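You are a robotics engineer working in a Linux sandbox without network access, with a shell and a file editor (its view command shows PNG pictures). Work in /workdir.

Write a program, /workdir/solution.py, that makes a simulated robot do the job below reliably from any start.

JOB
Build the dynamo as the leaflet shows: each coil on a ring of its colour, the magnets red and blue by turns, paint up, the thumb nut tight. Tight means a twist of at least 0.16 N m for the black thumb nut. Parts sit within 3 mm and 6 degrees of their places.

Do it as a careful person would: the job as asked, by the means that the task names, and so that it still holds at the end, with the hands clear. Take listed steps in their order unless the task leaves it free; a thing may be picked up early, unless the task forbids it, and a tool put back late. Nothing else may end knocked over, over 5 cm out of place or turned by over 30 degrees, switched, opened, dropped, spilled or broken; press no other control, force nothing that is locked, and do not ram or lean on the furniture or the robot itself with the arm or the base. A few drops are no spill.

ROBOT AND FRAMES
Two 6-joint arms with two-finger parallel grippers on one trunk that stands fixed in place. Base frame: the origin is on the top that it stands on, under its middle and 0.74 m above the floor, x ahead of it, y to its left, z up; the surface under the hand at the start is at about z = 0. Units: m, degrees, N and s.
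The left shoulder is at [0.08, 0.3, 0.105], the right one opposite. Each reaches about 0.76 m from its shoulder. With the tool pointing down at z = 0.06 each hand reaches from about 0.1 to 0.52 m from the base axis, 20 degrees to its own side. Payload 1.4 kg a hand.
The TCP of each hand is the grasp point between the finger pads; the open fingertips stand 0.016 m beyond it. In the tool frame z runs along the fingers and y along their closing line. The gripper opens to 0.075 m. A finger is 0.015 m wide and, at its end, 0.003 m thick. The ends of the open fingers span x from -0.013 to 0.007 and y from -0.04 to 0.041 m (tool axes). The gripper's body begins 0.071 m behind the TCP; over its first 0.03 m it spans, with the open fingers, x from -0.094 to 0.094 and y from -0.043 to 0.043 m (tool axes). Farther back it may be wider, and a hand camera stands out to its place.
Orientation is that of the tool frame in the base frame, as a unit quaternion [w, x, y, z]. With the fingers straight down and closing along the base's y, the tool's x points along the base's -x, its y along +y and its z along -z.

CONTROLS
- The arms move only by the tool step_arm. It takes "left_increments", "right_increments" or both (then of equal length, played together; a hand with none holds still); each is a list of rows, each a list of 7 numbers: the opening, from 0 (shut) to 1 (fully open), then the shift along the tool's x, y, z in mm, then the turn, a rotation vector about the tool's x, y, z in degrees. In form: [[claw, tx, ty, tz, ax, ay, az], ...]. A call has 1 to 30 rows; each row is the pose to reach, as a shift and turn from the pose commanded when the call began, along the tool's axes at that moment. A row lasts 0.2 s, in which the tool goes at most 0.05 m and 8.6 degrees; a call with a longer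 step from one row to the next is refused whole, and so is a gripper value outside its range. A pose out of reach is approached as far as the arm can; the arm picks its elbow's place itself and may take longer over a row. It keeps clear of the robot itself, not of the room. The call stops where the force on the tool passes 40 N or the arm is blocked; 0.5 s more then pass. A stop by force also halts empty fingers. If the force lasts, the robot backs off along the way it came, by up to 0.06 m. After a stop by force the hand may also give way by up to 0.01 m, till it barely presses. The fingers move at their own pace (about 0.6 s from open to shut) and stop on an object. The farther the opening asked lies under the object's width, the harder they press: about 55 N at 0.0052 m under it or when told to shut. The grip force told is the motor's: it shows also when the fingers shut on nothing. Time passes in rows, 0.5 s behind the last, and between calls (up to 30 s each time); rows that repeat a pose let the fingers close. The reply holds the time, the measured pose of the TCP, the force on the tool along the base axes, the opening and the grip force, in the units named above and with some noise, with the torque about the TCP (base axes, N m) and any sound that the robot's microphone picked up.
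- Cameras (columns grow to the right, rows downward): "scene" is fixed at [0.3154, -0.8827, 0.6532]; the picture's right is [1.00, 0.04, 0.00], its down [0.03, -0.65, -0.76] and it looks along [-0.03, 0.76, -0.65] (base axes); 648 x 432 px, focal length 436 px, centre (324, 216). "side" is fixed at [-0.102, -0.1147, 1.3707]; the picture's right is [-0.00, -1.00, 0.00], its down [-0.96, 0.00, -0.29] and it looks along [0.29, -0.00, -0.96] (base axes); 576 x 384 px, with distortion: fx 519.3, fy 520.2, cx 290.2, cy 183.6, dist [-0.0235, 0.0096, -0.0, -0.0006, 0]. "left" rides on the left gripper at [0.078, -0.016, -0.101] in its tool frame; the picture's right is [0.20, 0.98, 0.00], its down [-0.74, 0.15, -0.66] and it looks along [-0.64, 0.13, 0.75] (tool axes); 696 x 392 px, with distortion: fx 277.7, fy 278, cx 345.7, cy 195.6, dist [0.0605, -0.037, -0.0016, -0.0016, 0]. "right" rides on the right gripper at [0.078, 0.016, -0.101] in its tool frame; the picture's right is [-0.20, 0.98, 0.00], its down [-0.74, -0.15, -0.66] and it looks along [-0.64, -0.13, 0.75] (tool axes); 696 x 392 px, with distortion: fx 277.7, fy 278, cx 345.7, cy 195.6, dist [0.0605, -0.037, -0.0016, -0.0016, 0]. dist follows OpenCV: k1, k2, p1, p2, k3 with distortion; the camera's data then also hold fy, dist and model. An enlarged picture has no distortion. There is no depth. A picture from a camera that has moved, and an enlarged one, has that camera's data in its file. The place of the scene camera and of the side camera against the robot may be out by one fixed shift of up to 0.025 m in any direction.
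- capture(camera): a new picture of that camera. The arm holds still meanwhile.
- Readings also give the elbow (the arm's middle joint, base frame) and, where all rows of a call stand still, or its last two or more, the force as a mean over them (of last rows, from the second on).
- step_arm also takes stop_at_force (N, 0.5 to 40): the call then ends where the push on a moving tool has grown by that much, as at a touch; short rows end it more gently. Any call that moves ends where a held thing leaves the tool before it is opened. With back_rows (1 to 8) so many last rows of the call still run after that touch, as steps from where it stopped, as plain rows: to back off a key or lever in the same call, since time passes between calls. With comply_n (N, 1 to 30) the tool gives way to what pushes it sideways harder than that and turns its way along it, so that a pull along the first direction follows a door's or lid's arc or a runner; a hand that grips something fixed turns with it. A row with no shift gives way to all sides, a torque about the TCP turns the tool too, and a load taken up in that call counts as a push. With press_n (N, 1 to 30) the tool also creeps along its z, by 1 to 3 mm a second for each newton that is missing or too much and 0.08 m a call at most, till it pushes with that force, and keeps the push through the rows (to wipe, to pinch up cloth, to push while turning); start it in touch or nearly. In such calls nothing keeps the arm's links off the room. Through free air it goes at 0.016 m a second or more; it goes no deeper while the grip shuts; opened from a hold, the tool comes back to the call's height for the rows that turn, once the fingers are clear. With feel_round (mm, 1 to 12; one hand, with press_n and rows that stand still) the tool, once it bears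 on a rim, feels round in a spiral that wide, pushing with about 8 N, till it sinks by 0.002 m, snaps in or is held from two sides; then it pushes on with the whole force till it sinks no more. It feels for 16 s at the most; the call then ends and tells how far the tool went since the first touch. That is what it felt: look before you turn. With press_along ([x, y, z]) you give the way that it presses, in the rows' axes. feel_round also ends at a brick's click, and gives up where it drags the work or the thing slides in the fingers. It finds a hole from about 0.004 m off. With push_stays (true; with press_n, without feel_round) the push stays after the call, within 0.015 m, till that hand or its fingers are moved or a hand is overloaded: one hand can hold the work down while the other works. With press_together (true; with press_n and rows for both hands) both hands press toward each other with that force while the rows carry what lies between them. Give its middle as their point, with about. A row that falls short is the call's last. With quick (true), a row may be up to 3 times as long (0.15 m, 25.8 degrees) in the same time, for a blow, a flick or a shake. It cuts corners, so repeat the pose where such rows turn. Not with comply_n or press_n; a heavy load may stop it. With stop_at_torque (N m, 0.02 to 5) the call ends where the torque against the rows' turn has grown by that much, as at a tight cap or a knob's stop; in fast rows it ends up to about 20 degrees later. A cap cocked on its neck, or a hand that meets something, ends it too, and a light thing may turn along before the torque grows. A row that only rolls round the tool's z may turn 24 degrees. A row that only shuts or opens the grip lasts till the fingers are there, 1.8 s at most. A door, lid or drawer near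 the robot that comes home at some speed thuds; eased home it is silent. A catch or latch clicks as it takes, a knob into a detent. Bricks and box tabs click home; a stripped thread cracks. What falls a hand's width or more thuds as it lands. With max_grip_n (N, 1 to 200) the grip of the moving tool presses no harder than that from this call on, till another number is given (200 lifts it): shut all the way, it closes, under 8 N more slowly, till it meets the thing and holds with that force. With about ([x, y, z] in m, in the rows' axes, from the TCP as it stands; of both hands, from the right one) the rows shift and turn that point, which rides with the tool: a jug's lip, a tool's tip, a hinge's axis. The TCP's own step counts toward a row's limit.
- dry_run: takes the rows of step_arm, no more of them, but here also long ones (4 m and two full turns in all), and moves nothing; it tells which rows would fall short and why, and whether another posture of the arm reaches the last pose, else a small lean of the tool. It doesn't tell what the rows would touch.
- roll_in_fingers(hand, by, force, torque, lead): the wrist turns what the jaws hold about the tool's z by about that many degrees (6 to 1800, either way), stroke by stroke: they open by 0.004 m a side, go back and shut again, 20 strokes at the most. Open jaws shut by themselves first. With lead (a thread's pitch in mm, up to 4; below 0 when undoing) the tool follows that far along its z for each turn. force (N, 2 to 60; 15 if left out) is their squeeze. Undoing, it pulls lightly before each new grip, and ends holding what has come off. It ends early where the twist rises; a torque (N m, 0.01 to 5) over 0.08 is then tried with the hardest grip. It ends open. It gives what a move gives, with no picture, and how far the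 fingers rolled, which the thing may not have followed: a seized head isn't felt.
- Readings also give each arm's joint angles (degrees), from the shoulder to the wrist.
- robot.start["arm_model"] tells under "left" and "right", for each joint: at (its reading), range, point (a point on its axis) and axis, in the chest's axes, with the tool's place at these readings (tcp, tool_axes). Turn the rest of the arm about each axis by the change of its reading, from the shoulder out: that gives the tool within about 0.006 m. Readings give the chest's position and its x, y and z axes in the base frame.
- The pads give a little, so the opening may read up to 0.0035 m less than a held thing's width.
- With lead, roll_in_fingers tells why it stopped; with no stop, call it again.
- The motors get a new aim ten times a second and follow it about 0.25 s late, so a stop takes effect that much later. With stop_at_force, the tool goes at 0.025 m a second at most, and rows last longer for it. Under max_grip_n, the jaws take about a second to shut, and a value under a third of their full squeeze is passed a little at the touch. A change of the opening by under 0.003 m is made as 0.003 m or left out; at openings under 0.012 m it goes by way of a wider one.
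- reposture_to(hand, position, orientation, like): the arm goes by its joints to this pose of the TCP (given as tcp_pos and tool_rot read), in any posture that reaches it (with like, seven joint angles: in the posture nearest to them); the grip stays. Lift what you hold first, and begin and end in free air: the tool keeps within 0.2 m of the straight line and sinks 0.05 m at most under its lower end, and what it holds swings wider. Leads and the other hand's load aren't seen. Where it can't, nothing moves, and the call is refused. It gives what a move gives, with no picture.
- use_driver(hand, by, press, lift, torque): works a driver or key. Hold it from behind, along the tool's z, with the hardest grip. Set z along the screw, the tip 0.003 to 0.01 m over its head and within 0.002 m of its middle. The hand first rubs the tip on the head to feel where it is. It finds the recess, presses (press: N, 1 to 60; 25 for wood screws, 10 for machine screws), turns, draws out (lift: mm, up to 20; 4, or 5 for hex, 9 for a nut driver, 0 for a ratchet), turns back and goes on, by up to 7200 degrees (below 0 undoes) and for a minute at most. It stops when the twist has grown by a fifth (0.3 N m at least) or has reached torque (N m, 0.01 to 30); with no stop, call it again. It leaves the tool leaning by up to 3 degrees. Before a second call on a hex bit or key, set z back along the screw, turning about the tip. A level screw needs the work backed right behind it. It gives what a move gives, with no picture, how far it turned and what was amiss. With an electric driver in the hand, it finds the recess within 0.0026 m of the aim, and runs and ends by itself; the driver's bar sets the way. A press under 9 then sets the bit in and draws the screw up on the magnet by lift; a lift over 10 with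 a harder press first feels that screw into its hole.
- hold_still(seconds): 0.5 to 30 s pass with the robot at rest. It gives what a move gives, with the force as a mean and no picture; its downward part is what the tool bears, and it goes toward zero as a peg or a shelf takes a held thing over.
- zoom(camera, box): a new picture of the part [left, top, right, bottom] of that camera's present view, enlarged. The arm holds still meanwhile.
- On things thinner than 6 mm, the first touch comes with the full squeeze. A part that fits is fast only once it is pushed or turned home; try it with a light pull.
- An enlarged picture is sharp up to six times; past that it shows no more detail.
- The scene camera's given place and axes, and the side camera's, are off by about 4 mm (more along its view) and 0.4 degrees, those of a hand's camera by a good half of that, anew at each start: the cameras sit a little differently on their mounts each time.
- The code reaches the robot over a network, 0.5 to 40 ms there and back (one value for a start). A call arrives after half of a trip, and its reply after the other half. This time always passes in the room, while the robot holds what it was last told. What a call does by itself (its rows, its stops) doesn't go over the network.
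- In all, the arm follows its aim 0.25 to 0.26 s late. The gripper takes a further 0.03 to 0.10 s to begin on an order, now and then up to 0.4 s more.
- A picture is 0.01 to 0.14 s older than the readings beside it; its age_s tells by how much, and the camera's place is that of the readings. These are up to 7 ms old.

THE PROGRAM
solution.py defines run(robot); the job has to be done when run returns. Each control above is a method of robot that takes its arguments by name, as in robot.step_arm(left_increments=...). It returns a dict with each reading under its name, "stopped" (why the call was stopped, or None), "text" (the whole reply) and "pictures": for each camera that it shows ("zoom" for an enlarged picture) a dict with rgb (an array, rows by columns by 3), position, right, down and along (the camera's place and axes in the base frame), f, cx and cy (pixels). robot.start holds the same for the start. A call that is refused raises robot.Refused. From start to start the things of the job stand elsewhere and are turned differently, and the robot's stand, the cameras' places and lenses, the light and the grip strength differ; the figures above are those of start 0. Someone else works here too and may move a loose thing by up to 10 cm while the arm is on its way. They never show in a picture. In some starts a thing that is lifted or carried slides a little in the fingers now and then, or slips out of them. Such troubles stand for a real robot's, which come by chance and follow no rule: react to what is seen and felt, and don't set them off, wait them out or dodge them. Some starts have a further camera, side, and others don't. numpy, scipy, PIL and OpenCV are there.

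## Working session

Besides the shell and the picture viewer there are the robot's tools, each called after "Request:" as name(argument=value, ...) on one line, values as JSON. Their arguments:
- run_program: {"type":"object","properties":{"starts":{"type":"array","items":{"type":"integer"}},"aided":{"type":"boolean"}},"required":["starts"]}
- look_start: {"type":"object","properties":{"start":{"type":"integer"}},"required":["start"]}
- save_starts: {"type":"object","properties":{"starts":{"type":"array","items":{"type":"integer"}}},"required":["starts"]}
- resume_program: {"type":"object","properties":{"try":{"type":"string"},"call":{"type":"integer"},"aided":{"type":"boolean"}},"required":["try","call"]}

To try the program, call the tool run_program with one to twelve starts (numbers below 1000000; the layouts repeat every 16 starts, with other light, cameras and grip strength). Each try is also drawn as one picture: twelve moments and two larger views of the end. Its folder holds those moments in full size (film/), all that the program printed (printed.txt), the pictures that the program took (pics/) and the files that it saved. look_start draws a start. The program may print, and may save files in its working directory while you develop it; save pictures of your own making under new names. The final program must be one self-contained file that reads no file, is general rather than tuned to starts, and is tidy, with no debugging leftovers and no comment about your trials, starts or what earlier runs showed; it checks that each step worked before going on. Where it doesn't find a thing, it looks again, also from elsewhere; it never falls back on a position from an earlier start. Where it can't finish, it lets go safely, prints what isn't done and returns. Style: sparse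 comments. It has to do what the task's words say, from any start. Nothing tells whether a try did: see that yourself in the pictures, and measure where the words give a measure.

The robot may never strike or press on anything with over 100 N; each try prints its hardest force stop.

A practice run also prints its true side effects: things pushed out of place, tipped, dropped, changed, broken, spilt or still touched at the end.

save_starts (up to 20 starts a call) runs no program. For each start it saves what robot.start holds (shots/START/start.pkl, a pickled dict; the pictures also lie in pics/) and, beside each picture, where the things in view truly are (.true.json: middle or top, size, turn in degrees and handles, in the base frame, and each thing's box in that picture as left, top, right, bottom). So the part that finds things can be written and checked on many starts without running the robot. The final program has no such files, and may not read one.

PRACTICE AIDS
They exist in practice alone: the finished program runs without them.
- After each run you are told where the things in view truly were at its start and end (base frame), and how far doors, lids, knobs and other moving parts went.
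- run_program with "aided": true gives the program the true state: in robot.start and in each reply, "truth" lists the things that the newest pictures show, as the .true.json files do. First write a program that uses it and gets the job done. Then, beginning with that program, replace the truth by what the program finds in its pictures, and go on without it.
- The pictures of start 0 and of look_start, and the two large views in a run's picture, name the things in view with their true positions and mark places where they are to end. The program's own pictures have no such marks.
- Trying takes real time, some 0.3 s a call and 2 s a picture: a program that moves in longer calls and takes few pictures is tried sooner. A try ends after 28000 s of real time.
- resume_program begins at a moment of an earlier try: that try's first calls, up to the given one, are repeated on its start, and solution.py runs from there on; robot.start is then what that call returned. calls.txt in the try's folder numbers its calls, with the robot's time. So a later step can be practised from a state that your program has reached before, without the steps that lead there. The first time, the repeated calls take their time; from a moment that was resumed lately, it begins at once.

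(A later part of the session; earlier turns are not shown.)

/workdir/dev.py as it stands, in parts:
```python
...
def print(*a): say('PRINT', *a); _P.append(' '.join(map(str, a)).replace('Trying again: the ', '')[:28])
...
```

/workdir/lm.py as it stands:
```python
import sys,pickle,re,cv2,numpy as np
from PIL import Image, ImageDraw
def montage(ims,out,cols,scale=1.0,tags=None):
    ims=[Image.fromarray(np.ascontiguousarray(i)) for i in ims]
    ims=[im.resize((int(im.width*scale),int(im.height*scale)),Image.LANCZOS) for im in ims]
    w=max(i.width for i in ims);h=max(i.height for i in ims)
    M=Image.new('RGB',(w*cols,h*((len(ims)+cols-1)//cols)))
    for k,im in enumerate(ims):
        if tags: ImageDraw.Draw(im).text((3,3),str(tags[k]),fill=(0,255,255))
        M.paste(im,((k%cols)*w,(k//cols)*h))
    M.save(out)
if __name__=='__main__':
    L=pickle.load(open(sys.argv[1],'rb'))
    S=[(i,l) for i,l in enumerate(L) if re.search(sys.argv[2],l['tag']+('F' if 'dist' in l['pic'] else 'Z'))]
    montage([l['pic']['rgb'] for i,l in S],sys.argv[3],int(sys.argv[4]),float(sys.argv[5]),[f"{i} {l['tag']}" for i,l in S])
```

Request:
run_program(starts=[64,65,66,67,68,69,70,71,72,73,74,75], aided=true)

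```text
start 64: the program ran to its end; ended at 1062 s after 605 calls; force stops 0; side effects: none; picture: runs/022_start64/film.png
truly, at the start (base frame, m): yellow coil middle [0.455, 0.011, 0.009], turned -109.0 degrees; green coil middle [0.138, 0.037, 0.009], turned -83.0 degrees; white coil middle [0.326, 0.027, 0.009], turned -138.0 degrees; yellow coil middle [0.25, 0.015, 0.009], turned -117.0 degrees; green coil middle [0.329, 0.281, 0.009], turned 31.0 degrees; white coil middle [0.318, 0.163, 0.009], turned -109.0 degrees; brass shaft sleeve middle [0.438, 0.072, 0.012], turned 59.0 degrees; rotor bearing middle [0.45, -0.062, 0.005], turned 171.0 degrees; magnet rotor middle [0.407, -0.324, 0.013], turned -93.0 degrees; rotor bearing middle [0.384, 0.144, 0.005], turned 4.0 degrees; red rotor magnet middle [0.289, -0.238, 0.008], turned -66.0 degrees; blue rotor magnet middle [0.265, -0.305, 0.008], turned -143.0 degrees; red rotor magnet middle [0.178, -0.18, 0.008], turned 11.0 degrees; blue rotor magnet middle [0.278, -0.402, 0.008], turned 86.0 degrees; black thumb nut middle [0.311, -0.54, 0.008], turned -101.0 degrees; stator plate middle [0.303, -0.11, 0.037], turned -90.0 degrees
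truly, at the end (base frame, m): yellow coil middle [0.33, -0.157, 0.021], turned -110.0 degrees; green coil middle [0.358, -0.11, 0.021], turned -128.0 degrees; white coil middle [0.33, -0.063, 0.021], turned -108.0 degrees; yellow coil middle [0.276, -0.063, 0.021], turned 126.0 degrees; green coil middle [0.248, -0.11, 0.021], turned -40.0 degrees; white coil middle [0.276, -0.157, 0.021], turned -146.0 degrees; brass shaft sleeve middle [0.303, -0.11, 0.024], turned 29.0 degrees; rotor bearing middle [0.303, -0.11, 0.04], turned 126.0 degrees; magnet rotor middle [0.303, -0.111, 0.049], turned -52.0 degrees; rotor bearing middle [0.303, -0.11, 0.059], turned -61.0 degrees; red rotor magnet middle [0.248, -0.104, 0.048], turned -68.0 degrees; blue rotor magnet middle [0.296, -0.165, 0.048], turned -108.0 degrees; red rotor magnet middle [0.357, -0.117, 0.048], turned 17.0 degrees; blue rotor magnet middle [0.309, -0.056, 0.048], turned 156.0 degrees; black thumb nut middle [0.311, -0.54, 0.008], turned -101.0 degrees; stator plate middle [0.303, -0.11, 0.037], turned -90.0 degrees
*yellow|yellow coil slipped out of t|bearing is not where it was.|*red|red magnet slipped out of th|*blue|blue magnet slipped out of t|fingers missed the blue magn|fingers missed the blue magn|Not finished, as the blue ma

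start 65: the program ran to its end; ended at 668 s after 550 calls; force stops 0; side effects: none; picture: runs/022_start65/film.png
truly, at the start (base frame, m): yellow coil middle [0.415, 0.022, 0.009], turned 95.0 degrees; green coil middle [0.076, -0.08, 0.009], turned -87.0 degrees; white coil middle [0.286, -0.057, 0.009], turned 102.0 degrees; yellow coil middle [0.307, 0.146, 0.009], turned 68.0 degrees; green coil middle [0.379, 0.158, 0.009], turned 134.0 degrees; white coil middle [0.157, -0.062, 0.009], turned 100.0 degrees; brass shaft sleeve middle [0.21, 0.005, 0.012], turned 74.0 degrees; rotor bearing middle [0.503, 0.092, 0.005], turned 106.0 degrees; magnet rotor middle [0.402, -0.419, 0.013], turned 22.0 degrees; rotor bearing middle [0.478, 0.022, 0.005], turned 3.0 degrees; red rotor magnet middle [0.179, -0.283, 0.008], turned -132.0 degrees; blue rotor magnet middle [0.152, -0.367, 0.008], turned -174.0 degrees; red rotor magnet middle [0.205, -0.432, 0.008], turned -122.0 degrees; blue rotor magnet middle [0.246, -0.517, 0.008], turned 40.0 degrees; black thumb nut middle [0.269, -0.449, 0.008], turned -79.0 degrees; stator plate middle [0.303, -0.21, 0.037], turned -90.0 degrees
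truly, at the end (base frame, m): 
*green|green coil slipped out of th|white coil slipped out of th|*white|white coil slipped out of th|Trying again: there is no wa|Not finished, as OK to nut.

start 66: the program ran to its end; ended at 550 s after 541 calls; force stops 0; side effects: none; picture: runs/022_start66/film.png
truly, at the start (base frame, m): yellow coil middle [0.306, 0.261, 0.009], turned -94.0 degrees; green coil middle [0.128, 0.127, 0.009], turned -74.0 degrees; white coil middle [0.344, 0.176, 0.009], turned -111.0 degrees; yellow coil middle [0.33, 0.395, 0.009], turned 99.0 degrees; green coil middle [0.208, 0.392, 0.009], turned -68.0 degrees; white coil middle [0.199, 0.251, 0.009], turned 13.0 degrees; brass shaft sleeve middle [0.285, 0.199, 0.012], turned 160.0 degrees; rotor bearing middle [0.418, 0.202, 0.005], turned 69.0 degrees; magnet rotor middle [0.357, -0.144, 0.013], turned -172.0 degrees; rotor bearing middle [0.428, 0.325, 0.005], turned -172.0 degrees; red rotor magnet middle [0.077, 0.018, 0.008], turned -24.0 degrees; blue rotor magnet middle [0.039, -0.154, 0.008], turned 140.0 degrees; red rotor magnet middle [0.141, -0.165, 0.008], turned 174.0 degrees; blue rotor magnet middle [0.224, -0.232, 0.008], turned -154.0 degrees; black thumb nut middle [0.364, -0.319, 0.008], turned 155.0 degrees; dynamo leaflet middle [0.566, 0.132, 0.133], turned -90.0 degrees
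truly, at the end (base frame, m): yellow coil middle [0.226, 0.087, 0.021], turned -136.0 degrees; green coil middle [0.308, 0.04, 0.021], turned -54.0 degrees; white coil middle [0.28, 0.087, 0.021], turned -130.0 degrees; yellow coil middle [0.281, -0.007, 0.021], turned 84.0 degrees; green coil middle [0.199, 0.04, 0.021], turned -163.0 degrees; white coil middle [0.226, -0.008, 0.021], turned -48.0 degrees; brass shaft sleeve middle [0.253, 0.04, 0.024], turned 132.0 degrees; rotor bearing middle [0.253, 0.04, 0.04], turned 91.0 degrees; magnet rotor middle [0.253, 0.04, 0.049], turned -139.0 degrees; rotor bearing middle [0.253, 0.04, 0.059], turned -169.0 degrees; red rotor magnet middle [0.308, 0.036, 0.048], turned -46.0 degrees; blue rotor magnet middle [0.248, -0.015, 0.048], turned 118.0 degrees; red rotor magnet middle [0.199, 0.044, 0.048], turned -177.0 degrees; blue rotor magnet middle [0.257, 0.094, 0.048], turned -75.0 degrees; black thumb nut middle [0.364, -0.319, 0.008], turned 155.0 degrees; stator plate middle [0.253, 0.04, 0.037], turned -90.0 degrees
bearing is not where it was.|*bearing|bearing slipped out of the f|*red|red magnet slipped out of th|Not finished, as OK to nut.

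start 67: the program ran to its end; ended at 774 s after 597 calls; force stops 0; side effects: none; picture: runs/022_start67/film.png
truly, at the start (base frame, m): yellow coil middle [0.433, 0.118, 0.009], turned -109.0 degrees; green coil middle [0.256, 0.087, 0.009], turned -14.0 degrees; white coil middle [0.466, 0.017, 0.009], turned -63.0 degrees; yellow coil middle [0.117, 0.141, 0.009], turned 3.0 degrees; green coil middle [0.33, 0.063, 0.009], turned -94.0 degrees; white coil middle [0.171, -0.03, 0.009], turned -149.0 degrees; brass shaft sleeve middle [0.402, 0.206, 0.012], turned 147.0 degrees; rotor bearing middle [0.464, 0.18, 0.005], turned -40.0 degrees; magnet rotor middle [0.393, -0.375, 0.013], turned 176.0 degrees; rotor bearing middle [0.322, 0.141, 0.005], turned 51.0 degrees; red rotor magnet middle [0.162, -0.106, 0.008], turned -74.0 degrees; blue rotor magnet middle [0.263, -0.276, 0.008], turned -80.0 degrees; red rotor magnet middle [0.061, -0.153, 0.008], turned 38.0 degrees; blue rotor magnet middle [0.192, -0.423, 0.008], turned -165.0 degrees; black thumb nut middle [0.441, -0.5, 0.008], turned -18.0 degrees; stator plate middle [0.303, -0.11, 0.037], turned -90.0 degrees
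truly, at the end (base frame, m): yellow coil middle [0.276, -0.063, 0.021], turned -130.0 degrees; green coil middle [0.248, -0.11, 0.021], turned 6.0 degrees; white coil middle [0.276, -0.158, 0.021], turned -91.0 degrees; yellow coil middle [0.33, -0.157, 0.021], turned 8.0 degrees; green coil middle [0.358, -0.11, 0.021], turned -118.0 degrees; white coil middle [0.33, -0.063, 0.021], turned -135.0 degrees; brass shaft sleeve middle [0.303, -0.11, 0.024], turned 6.0 degrees; rotor bearing middle [0.303, -0.11, 0.059], turned -169.0 degrees; magnet rotor middle [0.303, -0.11, 0.049], turned -130.0 degrees; rotor bearing middle [0.303, -0.11, 0.04], turned 6.0 degrees; red rotor magnet middle [0.358, -0.105, 0.048], turned -99.0 degrees; blue rotor magnet middle [0.299, -0.055, 0.048], turned -32.0 degrees; red rotor magnet middle [0.249, -0.114, 0.048], turned 137.0 degrees; blue rotor magnet middle [0.307, -0.164, 0.048], turned -65.0 degrees; black thumb nut middle [0.441, -0.5, 0.008], turned -18.0 degrees; stator plate middle [0.303, -0.11, 0.037], turned -90.0 degrees
green coil is not where it w|*green|green coil slipped out of th|*sleeve|sleeve slipped out of the fi|*bearing|bearing slipped out of the f|*red|red magnet slipped out of th|Not finished, as OK to nut.

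start 68: the program ran to its end; ended at 609 s after 473 calls; force stops 0; side effects: none; picture: runs/022_start68/film.png
truly, at the start (base frame, m): yellow coil middle [0.319, 0.317, 0.009], turned -89.0 degrees; green coil middle [0.174, 0.134, 0.009], turned -94.0 degrees; white coil middle [0.448, 0.179, 0.009], turned 55.0 degrees; yellow coil middle [0.222, 0.365, 0.009], turned 63.0 degrees; green coil middle [0.403, 0.378, 0.009], turned -98.0 degrees; white coil middle [0.24, 0.268, 0.009], turned 51.0 degrees; brass shaft sleeve middle [0.142, 0.397, 0.012], turned -95.0 degrees; rotor bearing middle [0.58, 0.365, 0.005], turned 88.0 degrees; magnet rotor middle [0.392, -0.103, 0.013], turned -97.0 degrees; rotor bearing middle [0.444, 0.035, 0.005], turned -175.0 degrees; red rotor magnet middle [0.134, 0.008, 0.008], turned -71.0 degrees; blue rotor magnet middle [0.275, -0.159, 0.008], turned -19.0 degrees; red rotor magnet middle [0.194, -0.091, 0.008], turned -16.0 degrees; blue rotor magnet middle [0.238, -0.258, 0.008], turned 150.0 degrees; black thumb nut middle [0.31, -0.351, 0.008], turned 8.0 degrees; stator plate middle [0.303, 0.09, 0.037], turned -90.0 degrees
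truly, at the end (base frame, m): yellow coil middle [0.276, 0.138, 0.021], turned -161.0 degrees; green coil middle [0.358, 0.09, 0.021], turned -76.0 degrees; white coil middle [0.33, 0.137, 0.021], turned -4.0 degrees; yellow coil middle [0.331, 0.043, 0.021], turned 40.0 degrees; green coil middle [0.248, 0.09, 0.021], turned -156.0 degrees; white coil middle [0.276, 0.043, 0.021], turned 13.0 degrees; rotor bearing middle [0.303, 0.09, 0.059], turned 43.0 degrees; magnet rotor middle [0.303, 0.09, 0.049], turned 132.0 degrees; rotor bearing middle [0.303, 0.09, 0.04], turned -93.0 degrees; red rotor magnet middle [0.358, 0.089, 0.048], turned -32.0 degrees; blue rotor magnet middle [0.306, 0.145, 0.048], turned 41.0 degrees; red rotor magnet middle [0.248, 0.093, 0.048], turned 28.0 degrees; blue rotor magnet middle [0.3, 0.036, 0.048], turned -156.0 degrees; black thumb nut middle [0.31, -0.351, 0.008], turned 8.0 degrees; stator plate middle [0.303, 0.09, 0.037], turned -90.0 degrees; stripped gear middle [0.158, -0.62, 0.013], turned -90.0 degrees
*white|white coil slipped out of th|*yellow|yellow coil slipped out of t|*rotor|rotor slipped out of the fin|*red|red magnet slipped out of th|rotor is not where it was.|Not finished, as OK to nut.

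start 69: the program ran to its end; ended at 903 s after 826 calls; force stops 0; side effects: none; picture: runs/022_start69/film.png
truly, at the start (base frame, m): yellow coil middle [0.369, 0.324, 0.009], turned -140.0 degrees; green coil middle [0.122, 0.148, 0.009], turned -160.0 degrees; white coil middle [0.405, 0.258, 0.009], turned -104.0 degrees; yellow coil middle [0.192, 0.44, 0.009], turned 118.0 degrees; green coil middle [0.342, 0.392, 0.009], turned 162.0 degrees; white coil middle [0.179, 0.326, 0.009], turned -134.0 degrees; brass shaft sleeve middle [0.526, 0.369, 0.012], turned -125.0 degrees; rotor bearing middle [0.455, 0.168, 0.005], turned 63.0 degrees; magnet rotor middle [0.378, -0.149, 0.013], turned -91.0 degrees; rotor bearing middle [0.395, 0.476, 0.005], turned 73.0 degrees; red rotor magnet middle [0.205, -0.025, 0.008], turned -79.0 degrees; blue rotor magnet middle [0.188, -0.134, 0.008], turned -56.0 degrees; red rotor magnet middle [0.101, -0.026, 0.008], turned -41.0 degrees; blue rotor magnet middle [0.117, -0.222, 0.008], turned 117.0 degrees; black thumb nut middle [0.256, -0.26, 0.008], turned -91.0 degrees; stator plate middle [0.303, 0.09, 0.037], turned -90.0 degrees
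truly, at the end (base frame, m): yellow coil middle [0.276, 0.138, 0.021], turned -113.0 degrees; green coil middle [0.357, 0.09, 0.021], turned -144.0 degrees; white coil middle [0.331, 0.137, 0.021], turned -17.0 degrees; yellow coil middle [0.33, 0.043, 0.021], turned -167.0 degrees; green coil middle [0.249, 0.09, 0.021], turned -175.0 degrees; white coil middle [0.276, 0.043, 0.021], turned 115.0 degrees; brass shaft sleeve middle [0.303, 0.09, 0.024], turned 116.0 degrees; rotor bearing middle [0.303, 0.09, 0.04], turned 92.0 degrees; magnet rotor middle [0.303, 0.091, 0.049], turned -123.0 degrees; rotor bearing middle [0.303, 0.09, 0.059], turned 1.0 degrees; red rotor magnet middle [0.357, 0.102, 0.048], turned -45.0 degrees; blue rotor magnet middle [0.292, 0.145, 0.048], turned 14.0 degrees; red rotor magnet middle [0.249, 0.08, 0.048], turned 15.0 degrees; blue rotor magnet middle [0.314, 0.037, 0.048], turned -179.0 degrees; black thumb nut middle [0.256, -0.26, 0.008], turned -91.0 degrees; stator plate middle [0.303, 0.09, 0.037], turned -90.0 degrees
*white|white coil slipped out of th|*green|green coil slipped out of th|*yellow|yellow coil slipped out of t|*rotor|rotor slipped out of the fin|Not finished, as OK to nut.

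start 70: the program ran to its end; ended at 1020 s after 577 calls; force stops 0; side effects: none; picture: runs/022_start70/film.png
truly, at the start (base frame, m): yellow coil middle [0.362, 0.138, 0.009], turned -156.0 degrees; green coil middle [0.3, 0.117, 0.009], turned -69.0 degrees; white coil middle [0.432, 0.192, 0.009], turned -55.0 degrees; yellow coil middle [0.35, 0.296, 0.009], turned -28.0 degrees; green coil middle [0.332, 0.22, 0.009], turned 175.0 degrees; white coil middle [0.21, 0.163, 0.009], turned 65.0 degrees; brass shaft sleeve middle [0.465, 0.0, 0.012], turned 116.0 degrees; rotor bearing middle [0.497, 0.332, 0.005], turned 99.0 degrees; magnet rotor middle [0.418, -0.241, 0.013], turned -91.0 degrees; rotor bearing middle [0.283, 0.342, 0.005], turned 26.0 degrees; red rotor magnet middle [0.121, -0.041, 0.008], turned -83.0 degrees; blue rotor magnet middle [0.279, -0.152, 0.008], turned -60.0 degrees; red rotor magnet middle [0.213, -0.206, 0.008], turned 44.0 degrees; blue rotor magnet middle [0.259, -0.358, 0.008], turned 123.0 degrees; black thumb nut middle [0.333, -0.359, 0.008], turned 107.0 degrees; stator plate middle [0.303, -0.01, 0.037], turned -90.0 degrees
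truly, at the end (base frame, m): yellow coil middle [0.276, 0.037, 0.021], turned 83.0 degrees; green coil middle [0.358, -0.01, 0.021], turned -78.0 degrees; white coil middle [0.276, -0.058, 0.021], turned -99.0 degrees; yellow coil middle [0.33, -0.057, 0.021], turned -82.0 degrees; green coil middle [0.249, -0.01, 0.021], turned 139.0 degrees; white coil middle [0.331, 0.037, 0.021], turned 50.0 degrees; brass shaft sleeve middle [0.303, -0.01, 0.024], turned -10.0 degrees; rotor bearing middle [0.303, -0.01, 0.059], turned 44.0 degrees; magnet rotor middle [0.302, -0.01, 0.049], turned -46.0 degrees; rotor bearing middle [0.303, -0.01, 0.04], turned -38.0 degrees; red rotor magnet middle [0.357, -0.011, 0.048], turned -115.0 degrees; blue rotor magnet middle [0.303, 0.045, 0.048], turned 19.0 degrees; red rotor magnet middle [0.248, -0.008, 0.048], turned 70.0 degrees; blue rotor magnet middle [0.301, -0.065, 0.048], turned -164.0 degrees; black thumb nut middle [0.333, -0.359, 0.008], turned 107.0 degrees; stator plate middle [0.303, -0.01, 0.037], turned -90.0 degrees
*white|white coil slipped out of th|fingers missed the white coi|*yellow|yellow coil slipped out of t|*rotor|rotor slipped out of the fin|*blue|blue magnet slipped out of t|Not finished, as OK to nut.

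start 71: the program ran to its end; ended at 523 s after 472 calls; force stops 0; side effects: none; picture: runs/022_start71/film.png
truly, at the start (base frame, m): yellow coil middle [0.206, 0.108, 0.009], turned -78.0 degrees; green coil middle [0.147, 0.115, 0.009], turned -177.0 degrees; white coil middle [0.358, 0.076, 0.009], turned -93.0 degrees; yellow coil middle [0.242, 0.248, 0.009], turned -100.0 degrees; green coil middle [0.203, 0.344, 0.009], turned 82.0 degrees; white coil middle [0.36, 0.195, 0.009], turned -66.0 degrees; brass shaft sleeve middle [0.421, 0.009, 0.012], turned -79.0 degrees; rotor bearing middle [0.41, -0.07, 0.005], turned 77.0 degrees; magnet rotor middle [0.331, -0.282, 0.013], turned 1.0 degrees; rotor bearing middle [0.273, 0.123, 0.005], turned -62.0 degrees; red rotor magnet middle [0.065, -0.155, 0.008], turned 12.0 degrees; blue rotor magnet middle [0.181, -0.318, 0.008], turned 68.0 degrees; red rotor magnet middle [0.139, -0.192, 0.008], turned 32.0 degrees; blue rotor magnet middle [0.206, -0.391, 0.008], turned -107.0 degrees; black thumb nut middle [0.296, -0.408, 0.008], turned 65.0 degrees; stator plate middle [0.253, -0.06, 0.037], turned -90.0 degrees
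truly, at the end (base frame, m): yellow coil middle [0.226, -0.012, 0.021], turned -77.0 degrees; green coil middle [0.307, -0.06, 0.021], turned 171.0 degrees; white coil middle [0.28, -0.012, 0.021], turned -173.0 degrees; yellow coil middle [0.281, -0.107, 0.021], turned -146.0 degrees; green coil middle [0.199, -0.06, 0.021], turned -7.0 degrees; white coil middle [0.226, -0.107, 0.021], turned -114.0 degrees; brass shaft sleeve middle [0.253, -0.06, 0.024], turned -104.0 degrees; rotor bearing middle [0.253, -0.06, 0.04], turned 52.0 degrees; magnet rotor middle [0.253, -0.06, 0.049], turned 45.0 degrees; rotor bearing middle [0.253, -0.06, 0.059], turned -23.0 degrees; red rotor magnet middle [0.198, -0.06, 0.048], turned -2.0 degrees; blue rotor magnet middle [0.252, -0.005, 0.048], turned 160.0 degrees; red rotor magnet middle [0.307, -0.059, 0.048], turned -43.0 degrees; blue rotor magnet middle [0.253, -0.114, 0.048], turned -12.0 degrees; black thumb nut middle [0.296, -0.408, 0.008], turned 65.0 degrees; stator plate middle [0.253, -0.06, 0.037], turned -90.0 degrees
*bearing|bearing slipped out of the f|*red|red magnet slipped out of th|*blue|blue magnet slipped out of t|Not finished, as OK to nut.

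start 72: the program ran to its end; ended at 1094 s after 654 calls; force stops 0; side effects: none; picture: runs/022_start72/film.png
truly, at the start (base frame, m): yellow coil middle [0.366, 0.239, 0.009], turned -44.0 degrees; green coil middle [0.284, 0.132, 0.009], turned -121.0 degrees; white coil middle [0.442, 0.048, 0.009], turned -144.0 degrees; yellow coil middle [0.189, 0.374, 0.009], turned 57.0 degrees; green coil middle [0.508, 0.189, 0.009], turned 82.0 degrees; white coil middle [0.157, 0.199, 0.009], turned -29.0 degrees; brass shaft sleeve middle [0.418, 0.315, 0.012], turned -7.0 degrees; rotor bearing middle [0.428, 0.377, 0.005], turned 38.0 degrees; magnet rotor middle [0.405, -0.231, 0.013], turned -97.0 degrees; rotor bearing middle [0.098, 0.047, 0.005], turned -139.0 degrees; red rotor magnet middle [0.138, -0.07, 0.008], turned -94.0 degrees; blue rotor magnet middle [0.051, -0.1, 0.008], turned -94.0 degrees; red rotor magnet middle [0.217, -0.135, 0.008], turned -146.0 degrees; blue rotor magnet middle [0.34, -0.412, 0.008], turned 66.0 degrees; black thumb nut middle [0.404, -0.381, 0.008], turned -77.0 degrees; dynamo leaflet middle [0.605, -0.077, 0.133], turned -90.0 degrees
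truly, at the end (base frame, m): yellow coil middle [0.276, 0.038, 0.021], turned -84.0 degrees; green coil middle [0.357, -0.01, 0.021], turned 98.0 degrees; white coil middle [0.331, 0.037, 0.021], turned -147.0 degrees; yellow coil middle [0.331, -0.057, 0.021], turned 14.0 degrees; green coil middle [0.249, -0.01, 0.021], turned -114.0 degrees; white coil middle [0.276, -0.058, 0.021], turned -73.0 degrees; brass shaft sleeve middle [0.304, -0.01, 0.024], turned -62.0 degrees; rotor bearing middle [0.303, -0.01, 0.059], turned 0.0 degrees; magnet rotor middle [0.302, -0.01, 0.049], turned -57.0 degrees; rotor bearing middle [0.303, -0.01, 0.04], turned -174.0 degrees; red rotor magnet middle [0.249, 0.002, 0.048], turned -63.0 degrees; blue rotor magnet middle [0.106, -0.309, 0.012], turned 75.0 degrees; red rotor magnet middle [0.356, -0.022, 0.048], turned -151.0 degrees; blue rotor magnet middle [0.314, 0.044, 0.048], turned 164.0 degrees; black thumb nut middle [0.404, -0.381, 0.008], turned -77.0 degrees; stator plate middle [0.303, -0.01, 0.037], turned -90.0 degrees
*green|green coil slipped out of th|*blue|blue magnet slipped out of t|Not finished, as the blue ma

start 73: the program ran to its end; ended at 1262 s after 697 calls; force stops 0; side effects: none; picture: runs/022_start73/film.png
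truly, at the start (base frame, m): yellow coil middle [0.374, 0.13, 0.009], turned -70.0 degrees; green coil middle [0.245, 0.02, 0.009], turned -94.0 degrees; white coil middle [0.304, 0.054, 0.009], turned 16.0 degrees; yellow coil middle [0.138, 0.249, 0.009], turned -123.0 degrees; green coil middle [0.275, 0.127, 0.009], turned -147.0 degrees; white coil middle [0.195, 0.149, 0.009], turned 163.0 degrees; brass shaft sleeve middle [0.401, 0.028, 0.012], turned -180.0 degrees; rotor bearing middle [0.118, 0.017, 0.005], turned -9.0 degrees; magnet rotor middle [0.364, -0.291, 0.013], turned -94.0 degrees; rotor bearing middle [0.387, -0.08, 0.005], turned -55.0 degrees; red rotor magnet middle [0.054, -0.155, 0.008], turned 122.0 degrees; blue rotor magnet middle [0.153, -0.407, 0.008], turned 55.0 degrees; red rotor magnet middle [0.211, -0.353, 0.008], turned 44.0 degrees; blue rotor magnet middle [0.34, -0.425, 0.008], turned -46.0 degrees; black thumb nut middle [0.418, -0.525, 0.008], turned 41.0 degrees; dynamo leaflet middle [0.57, -0.114, 0.133], turned -89.0 degrees
truly, at the end (base frame, m): yellow coil middle [0.226, -0.063, 0.021], turned -117.0 degrees; green coil middle [0.307, -0.11, 0.021], turned 105.0 degrees; white coil middle [0.28, -0.062, 0.021], turned -99.0 degrees; yellow coil middle [0.28, -0.157, 0.021], turned 137.0 degrees; green coil middle [0.199, -0.11, 0.021], turned 180.0 degrees; white coil middle [0.226, -0.157, 0.021], turned 121.0 degrees; brass shaft sleeve middle [0.253, -0.11, 0.024], turned 112.0 degrees; rotor bearing middle [0.118, 0.017, 0.005], turned -9.0 degrees; magnet rotor middle [0.364, -0.291, 0.013], turned -94.0 degrees; rotor bearing middle [0.273, -0.095, 0.027], turned 52.0 degrees; red rotor magnet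 middle [0.054, -0.155, 0.008], turned 122.0 degrees; blue rotor magnet middle [0.153, -0.407, 0.008], turned 55.0 degrees; red rotor magnet middle [0.211, -0.353, 0.008], turned 44.0 degrees; blue rotor magnet middle [0.34, -0.425, 0.008], turned -46.0 degrees; black thumb nut middle [0.418, -0.525, 0.008], turned 41.0 degrees; stator plate middle [0.253, -0.11, 0.037], turned -90.0 degrees
*green|green coil slipped out of th|*white|white coil slipped out of th|*bearing|bearing slipped out of the f|Not finished, as CAP. Not mo

start 74: the program ran to its end; ended at 1257 s after 617 calls; force stops 0; side effects: none; picture: runs/022_start74/film.png
truly, at the start (base frame, m): yellow coil middle [0.329, 0.288, 0.009], turned -11.0 degrees; green coil middle [0.115, 0.158, 0.009], turned -115.0 degrees; white coil middle [0.235, 0.126, 0.009], turned 14.0 degrees; yellow coil middle [0.277, 0.413, 0.009], turned -10.0 degrees; green coil middle [0.365, 0.226, 0.009], turned -141.0 degrees; white coil middle [0.319, 0.135, 0.009], turned -87.0 degrees; brass shaft sleeve middle [0.262, 0.352, 0.012], turned 108.0 degrees; rotor bearing middle [0.266, 0.207, 0.005], turned 118.0 degrees; magnet rotor middle [0.396, -0.22, 0.013], turned -87.0 degrees; rotor bearing middle [0.467, 0.257, 0.005], turned 167.0 degrees; red rotor magnet middle [0.157, -0.098, 0.008], turned -57.0 degrees; blue rotor magnet middle [0.049, -0.109, 0.008], turned -135.0 degrees; red rotor magnet middle [0.191, -0.173, 0.008], turned 80.0 degrees; blue rotor magnet middle [0.268, -0.378, 0.008], turned 130.0 degrees; black thumb nut middle [0.469, -0.387, 0.008], turned 123.0 degrees; stator plate middle [0.303, -0.01, 0.037], turned -90.0 degrees
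truly, at the end (base frame, m): yellow coil middle [0.276, 0.038, 0.021], turned -34.0 degrees; green coil middle [0.249, -0.01, 0.021], turned 177.0 degrees; white coil middle [0.276, -0.058, 0.021], turned -1.0 degrees; yellow coil middle [0.331, -0.058, 0.021], turned -93.0 degrees; green coil middle [0.358, -0.011, 0.021], turned -174.0 degrees; white coil middle [0.331, 0.038, 0.021], turned 11.0 degrees; brass shaft sleeve middle [0.303, -0.01, 0.024], turned 40.0 degrees; rotor bearing middle [0.309, 0.07, 0.027], turned -105.0 degrees; magnet rotor middle [0.396, -0.22, 0.013], turned -87.0 degrees; rotor bearing middle [0.467, 0.257, 0.005], turned 167.0 degrees; red rotor magnet middle [0.157, -0.098, 0.008], turned -57.0 degrees; blue rotor magnet middle [0.049, -0.109, 0.008], turned -135.0 degrees; red rotor magnet middle [0.191, -0.173, 0.008], turned 80.0 degrees; blue rotor magnet middle [0.268, -0.378, 0.008], turned 130.0 degrees; black thumb nut middle [0.469, -0.387, 0.008], turned 123.0 degrees; stator plate middle [0.303, -0.01, 0.037], turned -90.0 degrees
yellow coil is not where it |*yellow|yellow coil slipped out of t|*bearing|bearing slipped out of the f|left arm did not get through|Not finished, as CAP. Not mo

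start 75: the program ran to its end; ended at 692 s after 516 calls; force stops 0; side effects: none; picture: runs/022_start75/film.png
truly, at the start (base frame, m): yellow coil middle [0.453, 0.087, 0.009], turned 58.0 degrees; green coil middle [0.136, 0.069, 0.009], turned 89.0 degrees; white coil middle [0.323, 0.072, 0.009], turned -161.0 degrees; yellow coil middle [0.121, 0.141, 0.009], turned -166.0 degrees; green coil middle [0.346, 0.245, 0.009], turned 159.0 degrees; white coil middle [0.228, 0.14, 0.009], turned 165.0 degrees; brass shaft sleeve middle [0.519, 0.213, 0.012], turned 70.0 degrees; rotor bearing middle [0.447, -0.072, 0.005], turned -132.0 degrees; magnet rotor middle [0.406, -0.3, 0.013], turned -88.0 degrees; rotor bearing middle [0.22, 0.212, 0.005], turned -37.0 degrees; red rotor magnet middle [0.234, -0.266, 0.008], turned 113.0 degrees; blue rotor magnet middle [0.278, -0.399, 0.008], turned 5.0 degrees; red rotor magnet middle [0.27, -0.318, 0.008], turned -56.0 degrees; blue rotor magnet middle [0.185, -0.391, 0.008], turned 88.0 degrees; black thumb nut middle [0.242, -0.469, 0.008], turned -70.0 degrees; stator plate middle [0.303, -0.11, 0.037], turned -90.0 degrees
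truly, at the end (base frame, m): 
*white|white coil slipped out of th|*yellow|yellow coil slipped out of t|green coil slipped out of th|*green|green coil slipped out of th|*rotor|rotor slipped out of the fin|bearing slipped out of the f|Not finished, as OK to nut.
```

```bash
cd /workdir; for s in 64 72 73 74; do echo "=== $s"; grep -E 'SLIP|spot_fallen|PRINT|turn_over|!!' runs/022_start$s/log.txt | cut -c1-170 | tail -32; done
```

```text
=== 64
[79] SLIP yellow [273.92 -42.71  73.04] lean 12.01
[81] PRINT Trying again: the yellow coil slipped out of the fingers.
[234] !! close_look Trouble the bearing is not where it was fit([389.41 126.58   1.02] tilt [-0.12 -0.14] yaw -0.0 q 0.11/0.11 n 166)
[234] PRINT Trying again: the bearing is not where it was.
[289] SLIP red [ 324.33 -191.13   68.19] lean 5.95
[291] PRINT Trying again: the red magnet slipped out of the fingers.
[351] SLIP blue [ 294.15 -172.3    67.9 ] lean 15.48
[353] PRINT Trying again: the blue magnet slipped out of the fingers.
[365] << spot_fallen blue [ 296.55 -171.61   69.32] [ 304.45 -168.26   45.91] tilt 26.99 doubt 0.47
[365] >> turn_over blue@[ 307.9 -167.1   38.8]
[369] !! turn_over Trouble the fingers missed the blue magnet
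[369] PRINT Trying again: the fingers missed the blue magnet.
[381] << spot_fallen blue [ 296.55 -171.61   69.32] [ 301.98 -169.64   47.46] tilt 22.41 doubt 0.47
[381] >> turn_over blue@[ 304.9 -168.9   40.1]
[385] !! turn_over Trouble the fingers missed the blue magnet
[385] PRINT Trying again: the fingers missed the blue magnet.
[397] << spot_fallen blue [ 296.55 -171.61   69.32] [ 301.74 -169.49   47.7 ] tilt 39.19 doubt 0.47
[478] << spot_fallen blue [ 307.38 -114.17    0.  ] [ 301.73 -170.01   46.36] tilt 0.0 doubt 0.44
[484] << spot_fallen blue [ 301.73 -170.01   46.36] [ 303.39 -169.77   47.73] tilt 28.29 doubt 0.48
[508] << spot_fallen blue [315.29 -59.8   45.6 ] [ 300.29 -171.27   48.93] tilt 32.41 doubt 0.94
[514] << spot_fallen blue [ 300.29 -171.27   48.93] [ 304.12 -169.22   46.85] tilt 27.36 doubt 0.46
[595] << spot_fallen blue [ 307.39 -114.16    0.  ] [ 301.91 -170.77   45.89] tilt 0.0 doubt 0.42
[601] << spot_fallen blue [ 301.91 -170.77   45.89] [ 302.67 -171.12   45.86] tilt 30.37 doubt 0.48
[601] !! mount GiveUp the blue magnet was not found
[601] PRINT Not finished, as the blue magnet was not found. Not mounted: blue magnet (1), nut (1).
=== 72
[42] SLIP green [339.09  20.84  74.69] lean 8.91
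[44] PRINT Trying again: the green coil slipped out of the fingers.
[57] << spot_fallen green [339.27  21.52  73.9 ] none
[85] << spot_fallen green [423.18  12.35  18.  ] [412.1   30.93  15.42] tilt 90.0 doubt 0.53
[85] >> turn_over green@[407.5  38.7  15.4]
[104] << spot_fallen green [179.89  76.1   18.68] [186.94  83.34  15.3 ] tilt 90.0 doubt 0.31
[104] >> turn_over green@[181.4  90.4  15.3]
[438] SLIP blue [225.94  -7.24  69.84] lean 18.81
[440] PRINT Trying again: the blue magnet slipped out of the fingers.
[453] << spot_fallen blue [225.8   -8.12  70.15] none
[539] << spot_fallen blue [295.28 -13.9    0.  ] none
[566] << spot_fallen blue [307.72  39.85  45.94] none
[650] << spot_fallen blue [295.42 -13.8    0.  ] none
[650] !! mount GiveUp the blue magnet was not found
[650] PRINT Not finished, as the blue magnet was not found. Not mounted: blue magnet (1), nut (1).
=== 73
[72] >> turn_over green@[299.1 -76.6  28.1]
[113] SLIP white [272.51 -46.03  71.89] lean 24.16
[115] PRINT Trying again: the white coil slipped out of the fingers.
[385] SLIP bearing [ 272.63 -105.44   89.84] lean 5.73
[387] PRINT Trying again: the bearing slipped out of the fingers.
[399] << spot_fallen bearing [ 271.61 -105.04   90.13] none
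[428] << spot_fallen bearing [473.05  -7.99   9.  ] none
[437] << spot_fallen bearing [121.83  44.96   9.  ] [235.54 -28.66  26.55] tilt 90.0 doubt 1.42
[444] << spot_fallen bearing [235.54 -28.66  26.55] [185.55 -53.17  22.18] tilt 90.0 doubt 1.58
[473] << spot_fallen bearing [ 198.13 -374.74    9.  ] none
[479] << spot_fallen bearing [ 243.13 -212.09    9.  ] none
[485] << spot_fallen bearing [ 177.14 -188.13    9.  ] [ 165.37 -126.5    20.88] tilt 90.0 doubt 1.44
[491] << spot_fallen bearing [ 165.37 -126.5    20.88] none
[497] << spot_fallen bearing [ 306.42 -178.75    9.  ] none
[504] << spot_fallen bearing [119.72 -12.71   9.  ] [239.95 -38.85  26.62] tilt 62.31 doubt 1.46
[510] << spot_fallen bearing [239.95 -38.85  26.62] [ 253.72 -101.37   40.23] tilt 117.7 doubt 1.49
[516] << spot_fallen bearing [ 463.08 -170.15    9.  ] none
[548] << spot_fallen bearing [ 643.46 -569.39    9.  ] none
[559] << spot_fallen bearing [ 36.71 216.38   9.  ] none
[566] << spot_fallen bearing [ 206.99 -327.53    9.  ] none
[575] << spot_fallen bearing [ 329.94 -399.77    9.  ] none
[582] << spot_fallen bearing [242.75 -10.44   9.  ] [238.73 -35.67  17.8 ] tilt 110.67 doubt 1.57
[613] << spot_fallen bearing [  63.76 -163.95    9.  ] [165.9  -94.47  19.91] tilt 90.0 doubt 1.48
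[620] << spot_fallen bearing [165.9  -94.47  19.91] none
[626] << spot_fallen bearing [  85.31 -217.85    9.  ] [164.78 -95.98  23.24] tilt 90.0 doubt 1.48
[632] << spot_fallen bearing [164.78 -95.98  23.24] [174.83 -75.57  19.28] tilt 108.28 doubt 1.58
[641] << spot_fallen bearing [583.8  495.85   9.  ] none
[671] << spot_fallen bearing [617.95 123.59   9.  ] none
[681] << spot_fallen bearing [620.91 222.8    9.  ] none
[688] << spot_fallen bearing [  34.22 -206.57    9.  ] [ 164.46 -105.93   14.8 ] tilt 90.0 doubt 1.46
[693] !! examine GiveUp CAP
[693] PRINT Not finished, as CAP. Not mounted: bearing (2), rotor (1), red magnet (2), blue magnet (2), nut (1).
=== 74
[250] SLIP bearing [287.42  50.15  71.3 ] lean 1.62
[252] PRINT Trying again: the bearing slipped out of the fingers.
[267] << spot_fallen bearing [286.85  50.53  70.95] [302.64  71.48  26.72] tilt 90.0 doubt 1.16
[295] << spot_fallen bearing [314.66  83.64   9.  ] [301.85  71.27  23.89] tilt 90.0 doubt 1.11
[303] << spot_fallen bearing [ 504.91 -120.97    9.  ] none
[311] << spot_fallen bearing [ 485.92 -578.19    9.  ] none
[318] << spot_fallen bearing [ 607.09 -582.65    9.  ] none
[326] << spot_fallen bearing [  78.93 -208.25    9.  ] none
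[335] << spot_fallen bearing [ 556.42 -350.91    9.  ] none
[364] << spot_fallen bearing [ 152.64 -122.92    9.  ] [239.01 -68.39  25.83] tilt 63.73 doubt 1.59
[370] << spot_fallen bearing [239.01 -68.39  25.83] [229.9  -48.41  21.15] tilt 90.0 doubt 1.55
[376] << spot_fallen bearing [246.23 -98.69   9.  ] [287.32 -85.26  24.5 ] tilt 90.0 doubt 1.57
[382] << spot_fallen bearing [287.32 -85.26  24.5 ] [250.48 -70.77  19.11] tilt 90.0 doubt 1.6
[393] << spot_fallen bearing [ 687.56 -565.65    9.  ] none
[402] << spot_fallen bearing [ 90.87 217.56   9.  ] none
[415] << spot_fallen bearing [690.85 282.24   9.  ] none
[446] << spot_fallen bearing [359.48  56.5    9.  ] [301.68  72.4   26.67] tilt 90.0 doubt 1.09
[452] << spot_fallen bearing [301.68  72.4   26.67] [302.12  72.32  26.61] tilt 90.0 doubt 1.27
[459] << spot_fallen bearing [ 276.77 -592.14    9.  ] none
[469] << spot_fallen bearing [ 698.92 -373.35    9.  ] none
[498] << spot_fallen bearing [ 186.66 -202.79    9.  ] [297.75 -82.42  14.66] tilt 90.0 doubt 1.47
[505] << spot_fallen bearing [297.75 -82.42  14.66] [244.44 -65.43  17.39] tilt 90.0 doubt 1.57
[512] << spot_fallen bearing [380.28 -53.51   9.  ] none
[518] << spot_fallen bearing [491.1  -51.17   9.  ] none
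[525] << spot_fallen bearing [459.84 248.64   9.  ] none
[546] !! examine Trouble the left arm did not get through
[546] PRINT Trying again: the left arm did not get through.
[561] << spot_fallen bearing [460.52 260.35   4.5 ] none
[585] << spot_fallen bearing [ 504.23 -122.45    9.  ] none
[592] << spot_fallen bearing [ 315.68 -590.36    9.  ] none
[613] !! examine GiveUp CAP
[613] PRINT Not finished, as CAP. Not mounted: bearing (2), rotor (1), red magnet (2), blue magnet (2), nut (1).
```

```bash
cd /workdir && cat lg.sh; W=220 ./lg.sh 022_start64 349 370; W=220 ./lg.sh 022_start74 538 547; cat rec.py | head -60
```

```text
#!/bin/bash
# lg.sh run from to [pattern]
awk -F'[][]' -v a=${2:-0} -v b=${3:-99999} '/^\[/{n=$2} n>=a && n<=b' runs/$1/log.txt | sed 's/right joints allow.*//; s/left joints allow.*//; s/  */ /g; s/\[ /[/g' | grep -E "${4:-.}" | grep -vE '^ *(File|~|\^)' | cut -c1-${W:-210}
[349] step r 1 [0. 0. 0. 0. 0. 0. 0.] {'max_grip_n': 30.0} -> [264.5 -306.6 24.5] F [0.9 -1. 0.5] w 23.8 t 447.3 
[350] << look_in_hand right fit([265.23 -313.11 -0.8 ] tilt [-1.34 0.08] yaw 0.0 q 0.97/0.97 n 115) local [-0.18 -0.3 24.82] [0.05 1.47]
[351] step r 9 [0. -21.75 139.78 -58.76 -4.59 -14.63 -36.67] -> [285.7 -168.6 84.6] F [0.1 -0.4 0.8] w 23.8 t 449.9 
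[351] SLIP blue [294.15 -172.3 67.9 ] lean 15.48
[352] step r 1 [0.48 0. 0. 0. 0. 0. 0. ] -> [286.1 -168.2 85.2] F [1.9 0.5 1.1] w 35.8 t 450.8 
[353] step r 1 [0. 0. 0. 0. 0. 0. 0.] -> [288. -167.9 86. ] F [0. -0.1 -0.9] w 0.0 t 452.7 
[353] PRINT Trying again: the blue magnet slipped out of the fingers.
[353] >> free_hand
[354] step r 1 [0. 0. 0. 0. 0. 0. 0.] -> [288. -167.9 86. ] F [0.3 -0.3 0.2] w 0.0 t 453.4 
[355] step r 1 [0.16 0. 0. 0. 0. 0. 0. ] -> [288. -168. 86.] F [-0.4 0.4 0. ] w 12.0 t 454.4 
[356] step r 2 [0.16 -4.05 0.08 -14.44 -0. -0. -0. ] -> [287.8 -167.5 99.3] F [-0.7 0.5 -0.8] w 12.0 t 455.3 
[357] step r 5 [1. -39.62 39.79 -26.71 -0.97 15.68 -3.27] -> [288.3 -117.8 136.2] F [-1.9 -1.8 -1.3] w 74.9 t 456.8 
[358] << sight rotor [307.99 -114.84 35.96] tilt [0.15 0.01] yaw -8.3 q 0.86 n 579 moved 0.66
[359] << see_in_seat right blue seat(rotor,[0. 55. 4.]) fit([308.49 -115.26 35.95] tilt [0.1 -0.06] yaw -8.4 q 0.86/0.86 n 579)
[359] >> examine blue [296.55 -171.61 69.32]
[360] step r 3 [1. 42.48 -36.81 -0.64 0.5 0.22 8.58] -> [279. -171.9 135.9] F [2.6 2. 1.6] w 74.9 t 459.6 
[362] step r 10 [1. -7.13 -14.04 0.55 -0.26 -0.47 -56.88] -> [293. -181. 136.1] F [1.3 1.1 1.5] w 74.9 t 464.2 
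[364] step r 18 [1. -22.27 15.59 0.29 -0.06 -0.03 113.85] -> [277.8 -158.6 135.9] F [-0.7 -0.2 0. ] w 74.9 t 471.7 
[365] << spot_fallen blue [296.55 -171.61 69.32] [304.45 -168.26 45.91] tilt 26.99 doubt 0.47
[365] << examine = blue@[307.9 -167.1 38.8]
[365] >> turn_over blue@[307.9 -167.1 38.8]
[366] step r 9 [0.53 -23.46 7.47 39.82 3.85 10.37 -44.02] -> [302.2 -161.5 96.4] F [-3. -1.6 -0.3] w 41.1 t 480.7 
[367] step r 5 [0.53 -6.62 -0.43 35.86 -0.06 0.26 -0.66] {'stop_at_force': 22} -> [302.2 -162.6 61. ] F [-0.8 -0.2 1.3] w 41.1 t 482.8 
[368] step r 1 [0.53 -0.58 0.79 2.25 -0. 0. -0. ] -> [302.2 -162. 58.3] F [-1.1 -0.1 1.3] w 41.1 t 483.5 
[369] step r 1 [0. 0. 0. 0. 0. 0. 0.] {'max_grip_n': 30.0} -> [302.5 -161.8 57.8] F [4. 1.7 1. ] w 31.4 t 484.8 
[369] !! turn_over Trouble the fingers missed the blue magnet
[369] PRINT Trying again: the fingers missed the blue magnet.
[369] >> free_hand
[370] step r 1 [0. 0. 0. 0. 0. 0. 0.] -> [302.3 -162. 57.8] F [3.5 0.7 0.8] w 31.4 t 485.5 
[539] step r 6 [0.19 -110.02 29.84 -0.87 -0.37 -1.37 -27.03] -> [304.6 -299.1 150.9] F [-1.8 0.4 -2.1] w 14.1 t 1068.7 
[541] step r 6 [0.19 -110.48 30.32 0.9 -0.27 -1.21 -26.81] -> [276.8 -186.7 149.5] F [1.3 0.9 0.9] w 14.1 t 1075.6 
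[543] step r 6 [0.19 -108.83 30.74 -0.7 -0.49 -1.3 -27.01] -> [203.5 -101.7 149.4] F [0.7 2.1 1. ] w 14.1 t 1082.0 
[544] >> examine bearing [382.8 607.85 9. ]
[545] step r 23 [0.19 225.91 136.94 -8.53 3.98 2.87 155.75] -> [295.5 -349.8 149.1] F [0.9 0.9 -0.3] w 14.1 t 1090.7 
[546] step l 9 [1. -24.47 246.99 10.25 -2.05 -0.88 -43.13] -> [316.8 525.8 145.6] F [1.8 -17.2 0.4] w 74.4 t 1093.0 the left forearm leant on something, up to 36 N | hardest press of base, trunk or arm so far: 36 N
[546] !! examine Trouble the left arm did not get through
[546] PRINT Trying again: the left arm did not get through.
[546] >> free_hand
[547] step l 1 [1. 0. 0. 0. 0. 0. 0.] -> [316.7 525.7 145.6] F [0.8 -16.1 0.1] w 74.4 t 1093.8 the left forearm leant on something, up to 36 N | hardest press of base, trunk or arm so far: 36 N
import pickle,cv2,sys,numpy as np
from lm import montage
def load(d):
    start,rec=pickle.load(open(f'runs/{d}/rec.pkl','rb')); return start,rec
def pic(r):
    p=dict(list(r['pictures'].values())[0]); p['rgb']=cv2.imdecode(p['rgb'],1); return p
class Done(BaseException): pass
class Replay:
    replay=True
    class Refused(Exception): pass
    def __init__(s,d,upto=None): s.start,s.rec=load(d); s.i=0; s.upto=upto
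    def __getattr__(s,name):
        def call(**kw):
            if s.i>=len(s.rec) or s.i==s.upto: raise Done('end')
            n,k,r=s.rec[s.i]
            if n!=name: raise Done(f'diverged at {s.i+1}: {name} vs {n}')
            s.i+=1
            if isinstance(r,str): raise s.Refused(r)
            r=dict(r); r['pictures']={c:{**p,'rgb':cv2.imdecode(p['rgb'],1)} for c,p in r.get('pictures',{}).items()}
            return r
        return call
if __name__=='__main__':
    # rec.py out cols scale run:1,2,3 run:capture ...
    ims=[];tags=[]
    for a in sys.argv[4:]:
        d,sel=a.split(':'); st,rec=load(d)
        if sel in('capture','zoom'): idx=[i+1 for i,x in enumerate(rec) if x[0]==sel]
        else:
            idx=[]
            for t in sel.split(','):
                if '-' in t: lo,hi=map(int,t.split('-')); idx+=[i for i in range(lo,min(hi,len(rec))+1) if rec[i-1][0] in('capture','zoom')]
                else: idx.append(int(t))
        for i in idx: ims.append((255*(pic(rec[i-1][2])['rgb']/255)**.8).astype(np.uint8)); tags.append(f'{d} {i}')
    montage(ims,sys.argv[1],int(sys.argv[2]),float(sys.argv[3]),tags)
```

```bash
cd /workdir && python3 rec.py v/a.png 3 0.9 022_start73:393-399 022_start74:261-267 022_start74:526-537 && python3 -c "
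from PIL import Image; print(Image.open('v/a.png').size)"
```

```text
(1878, 1760)
```

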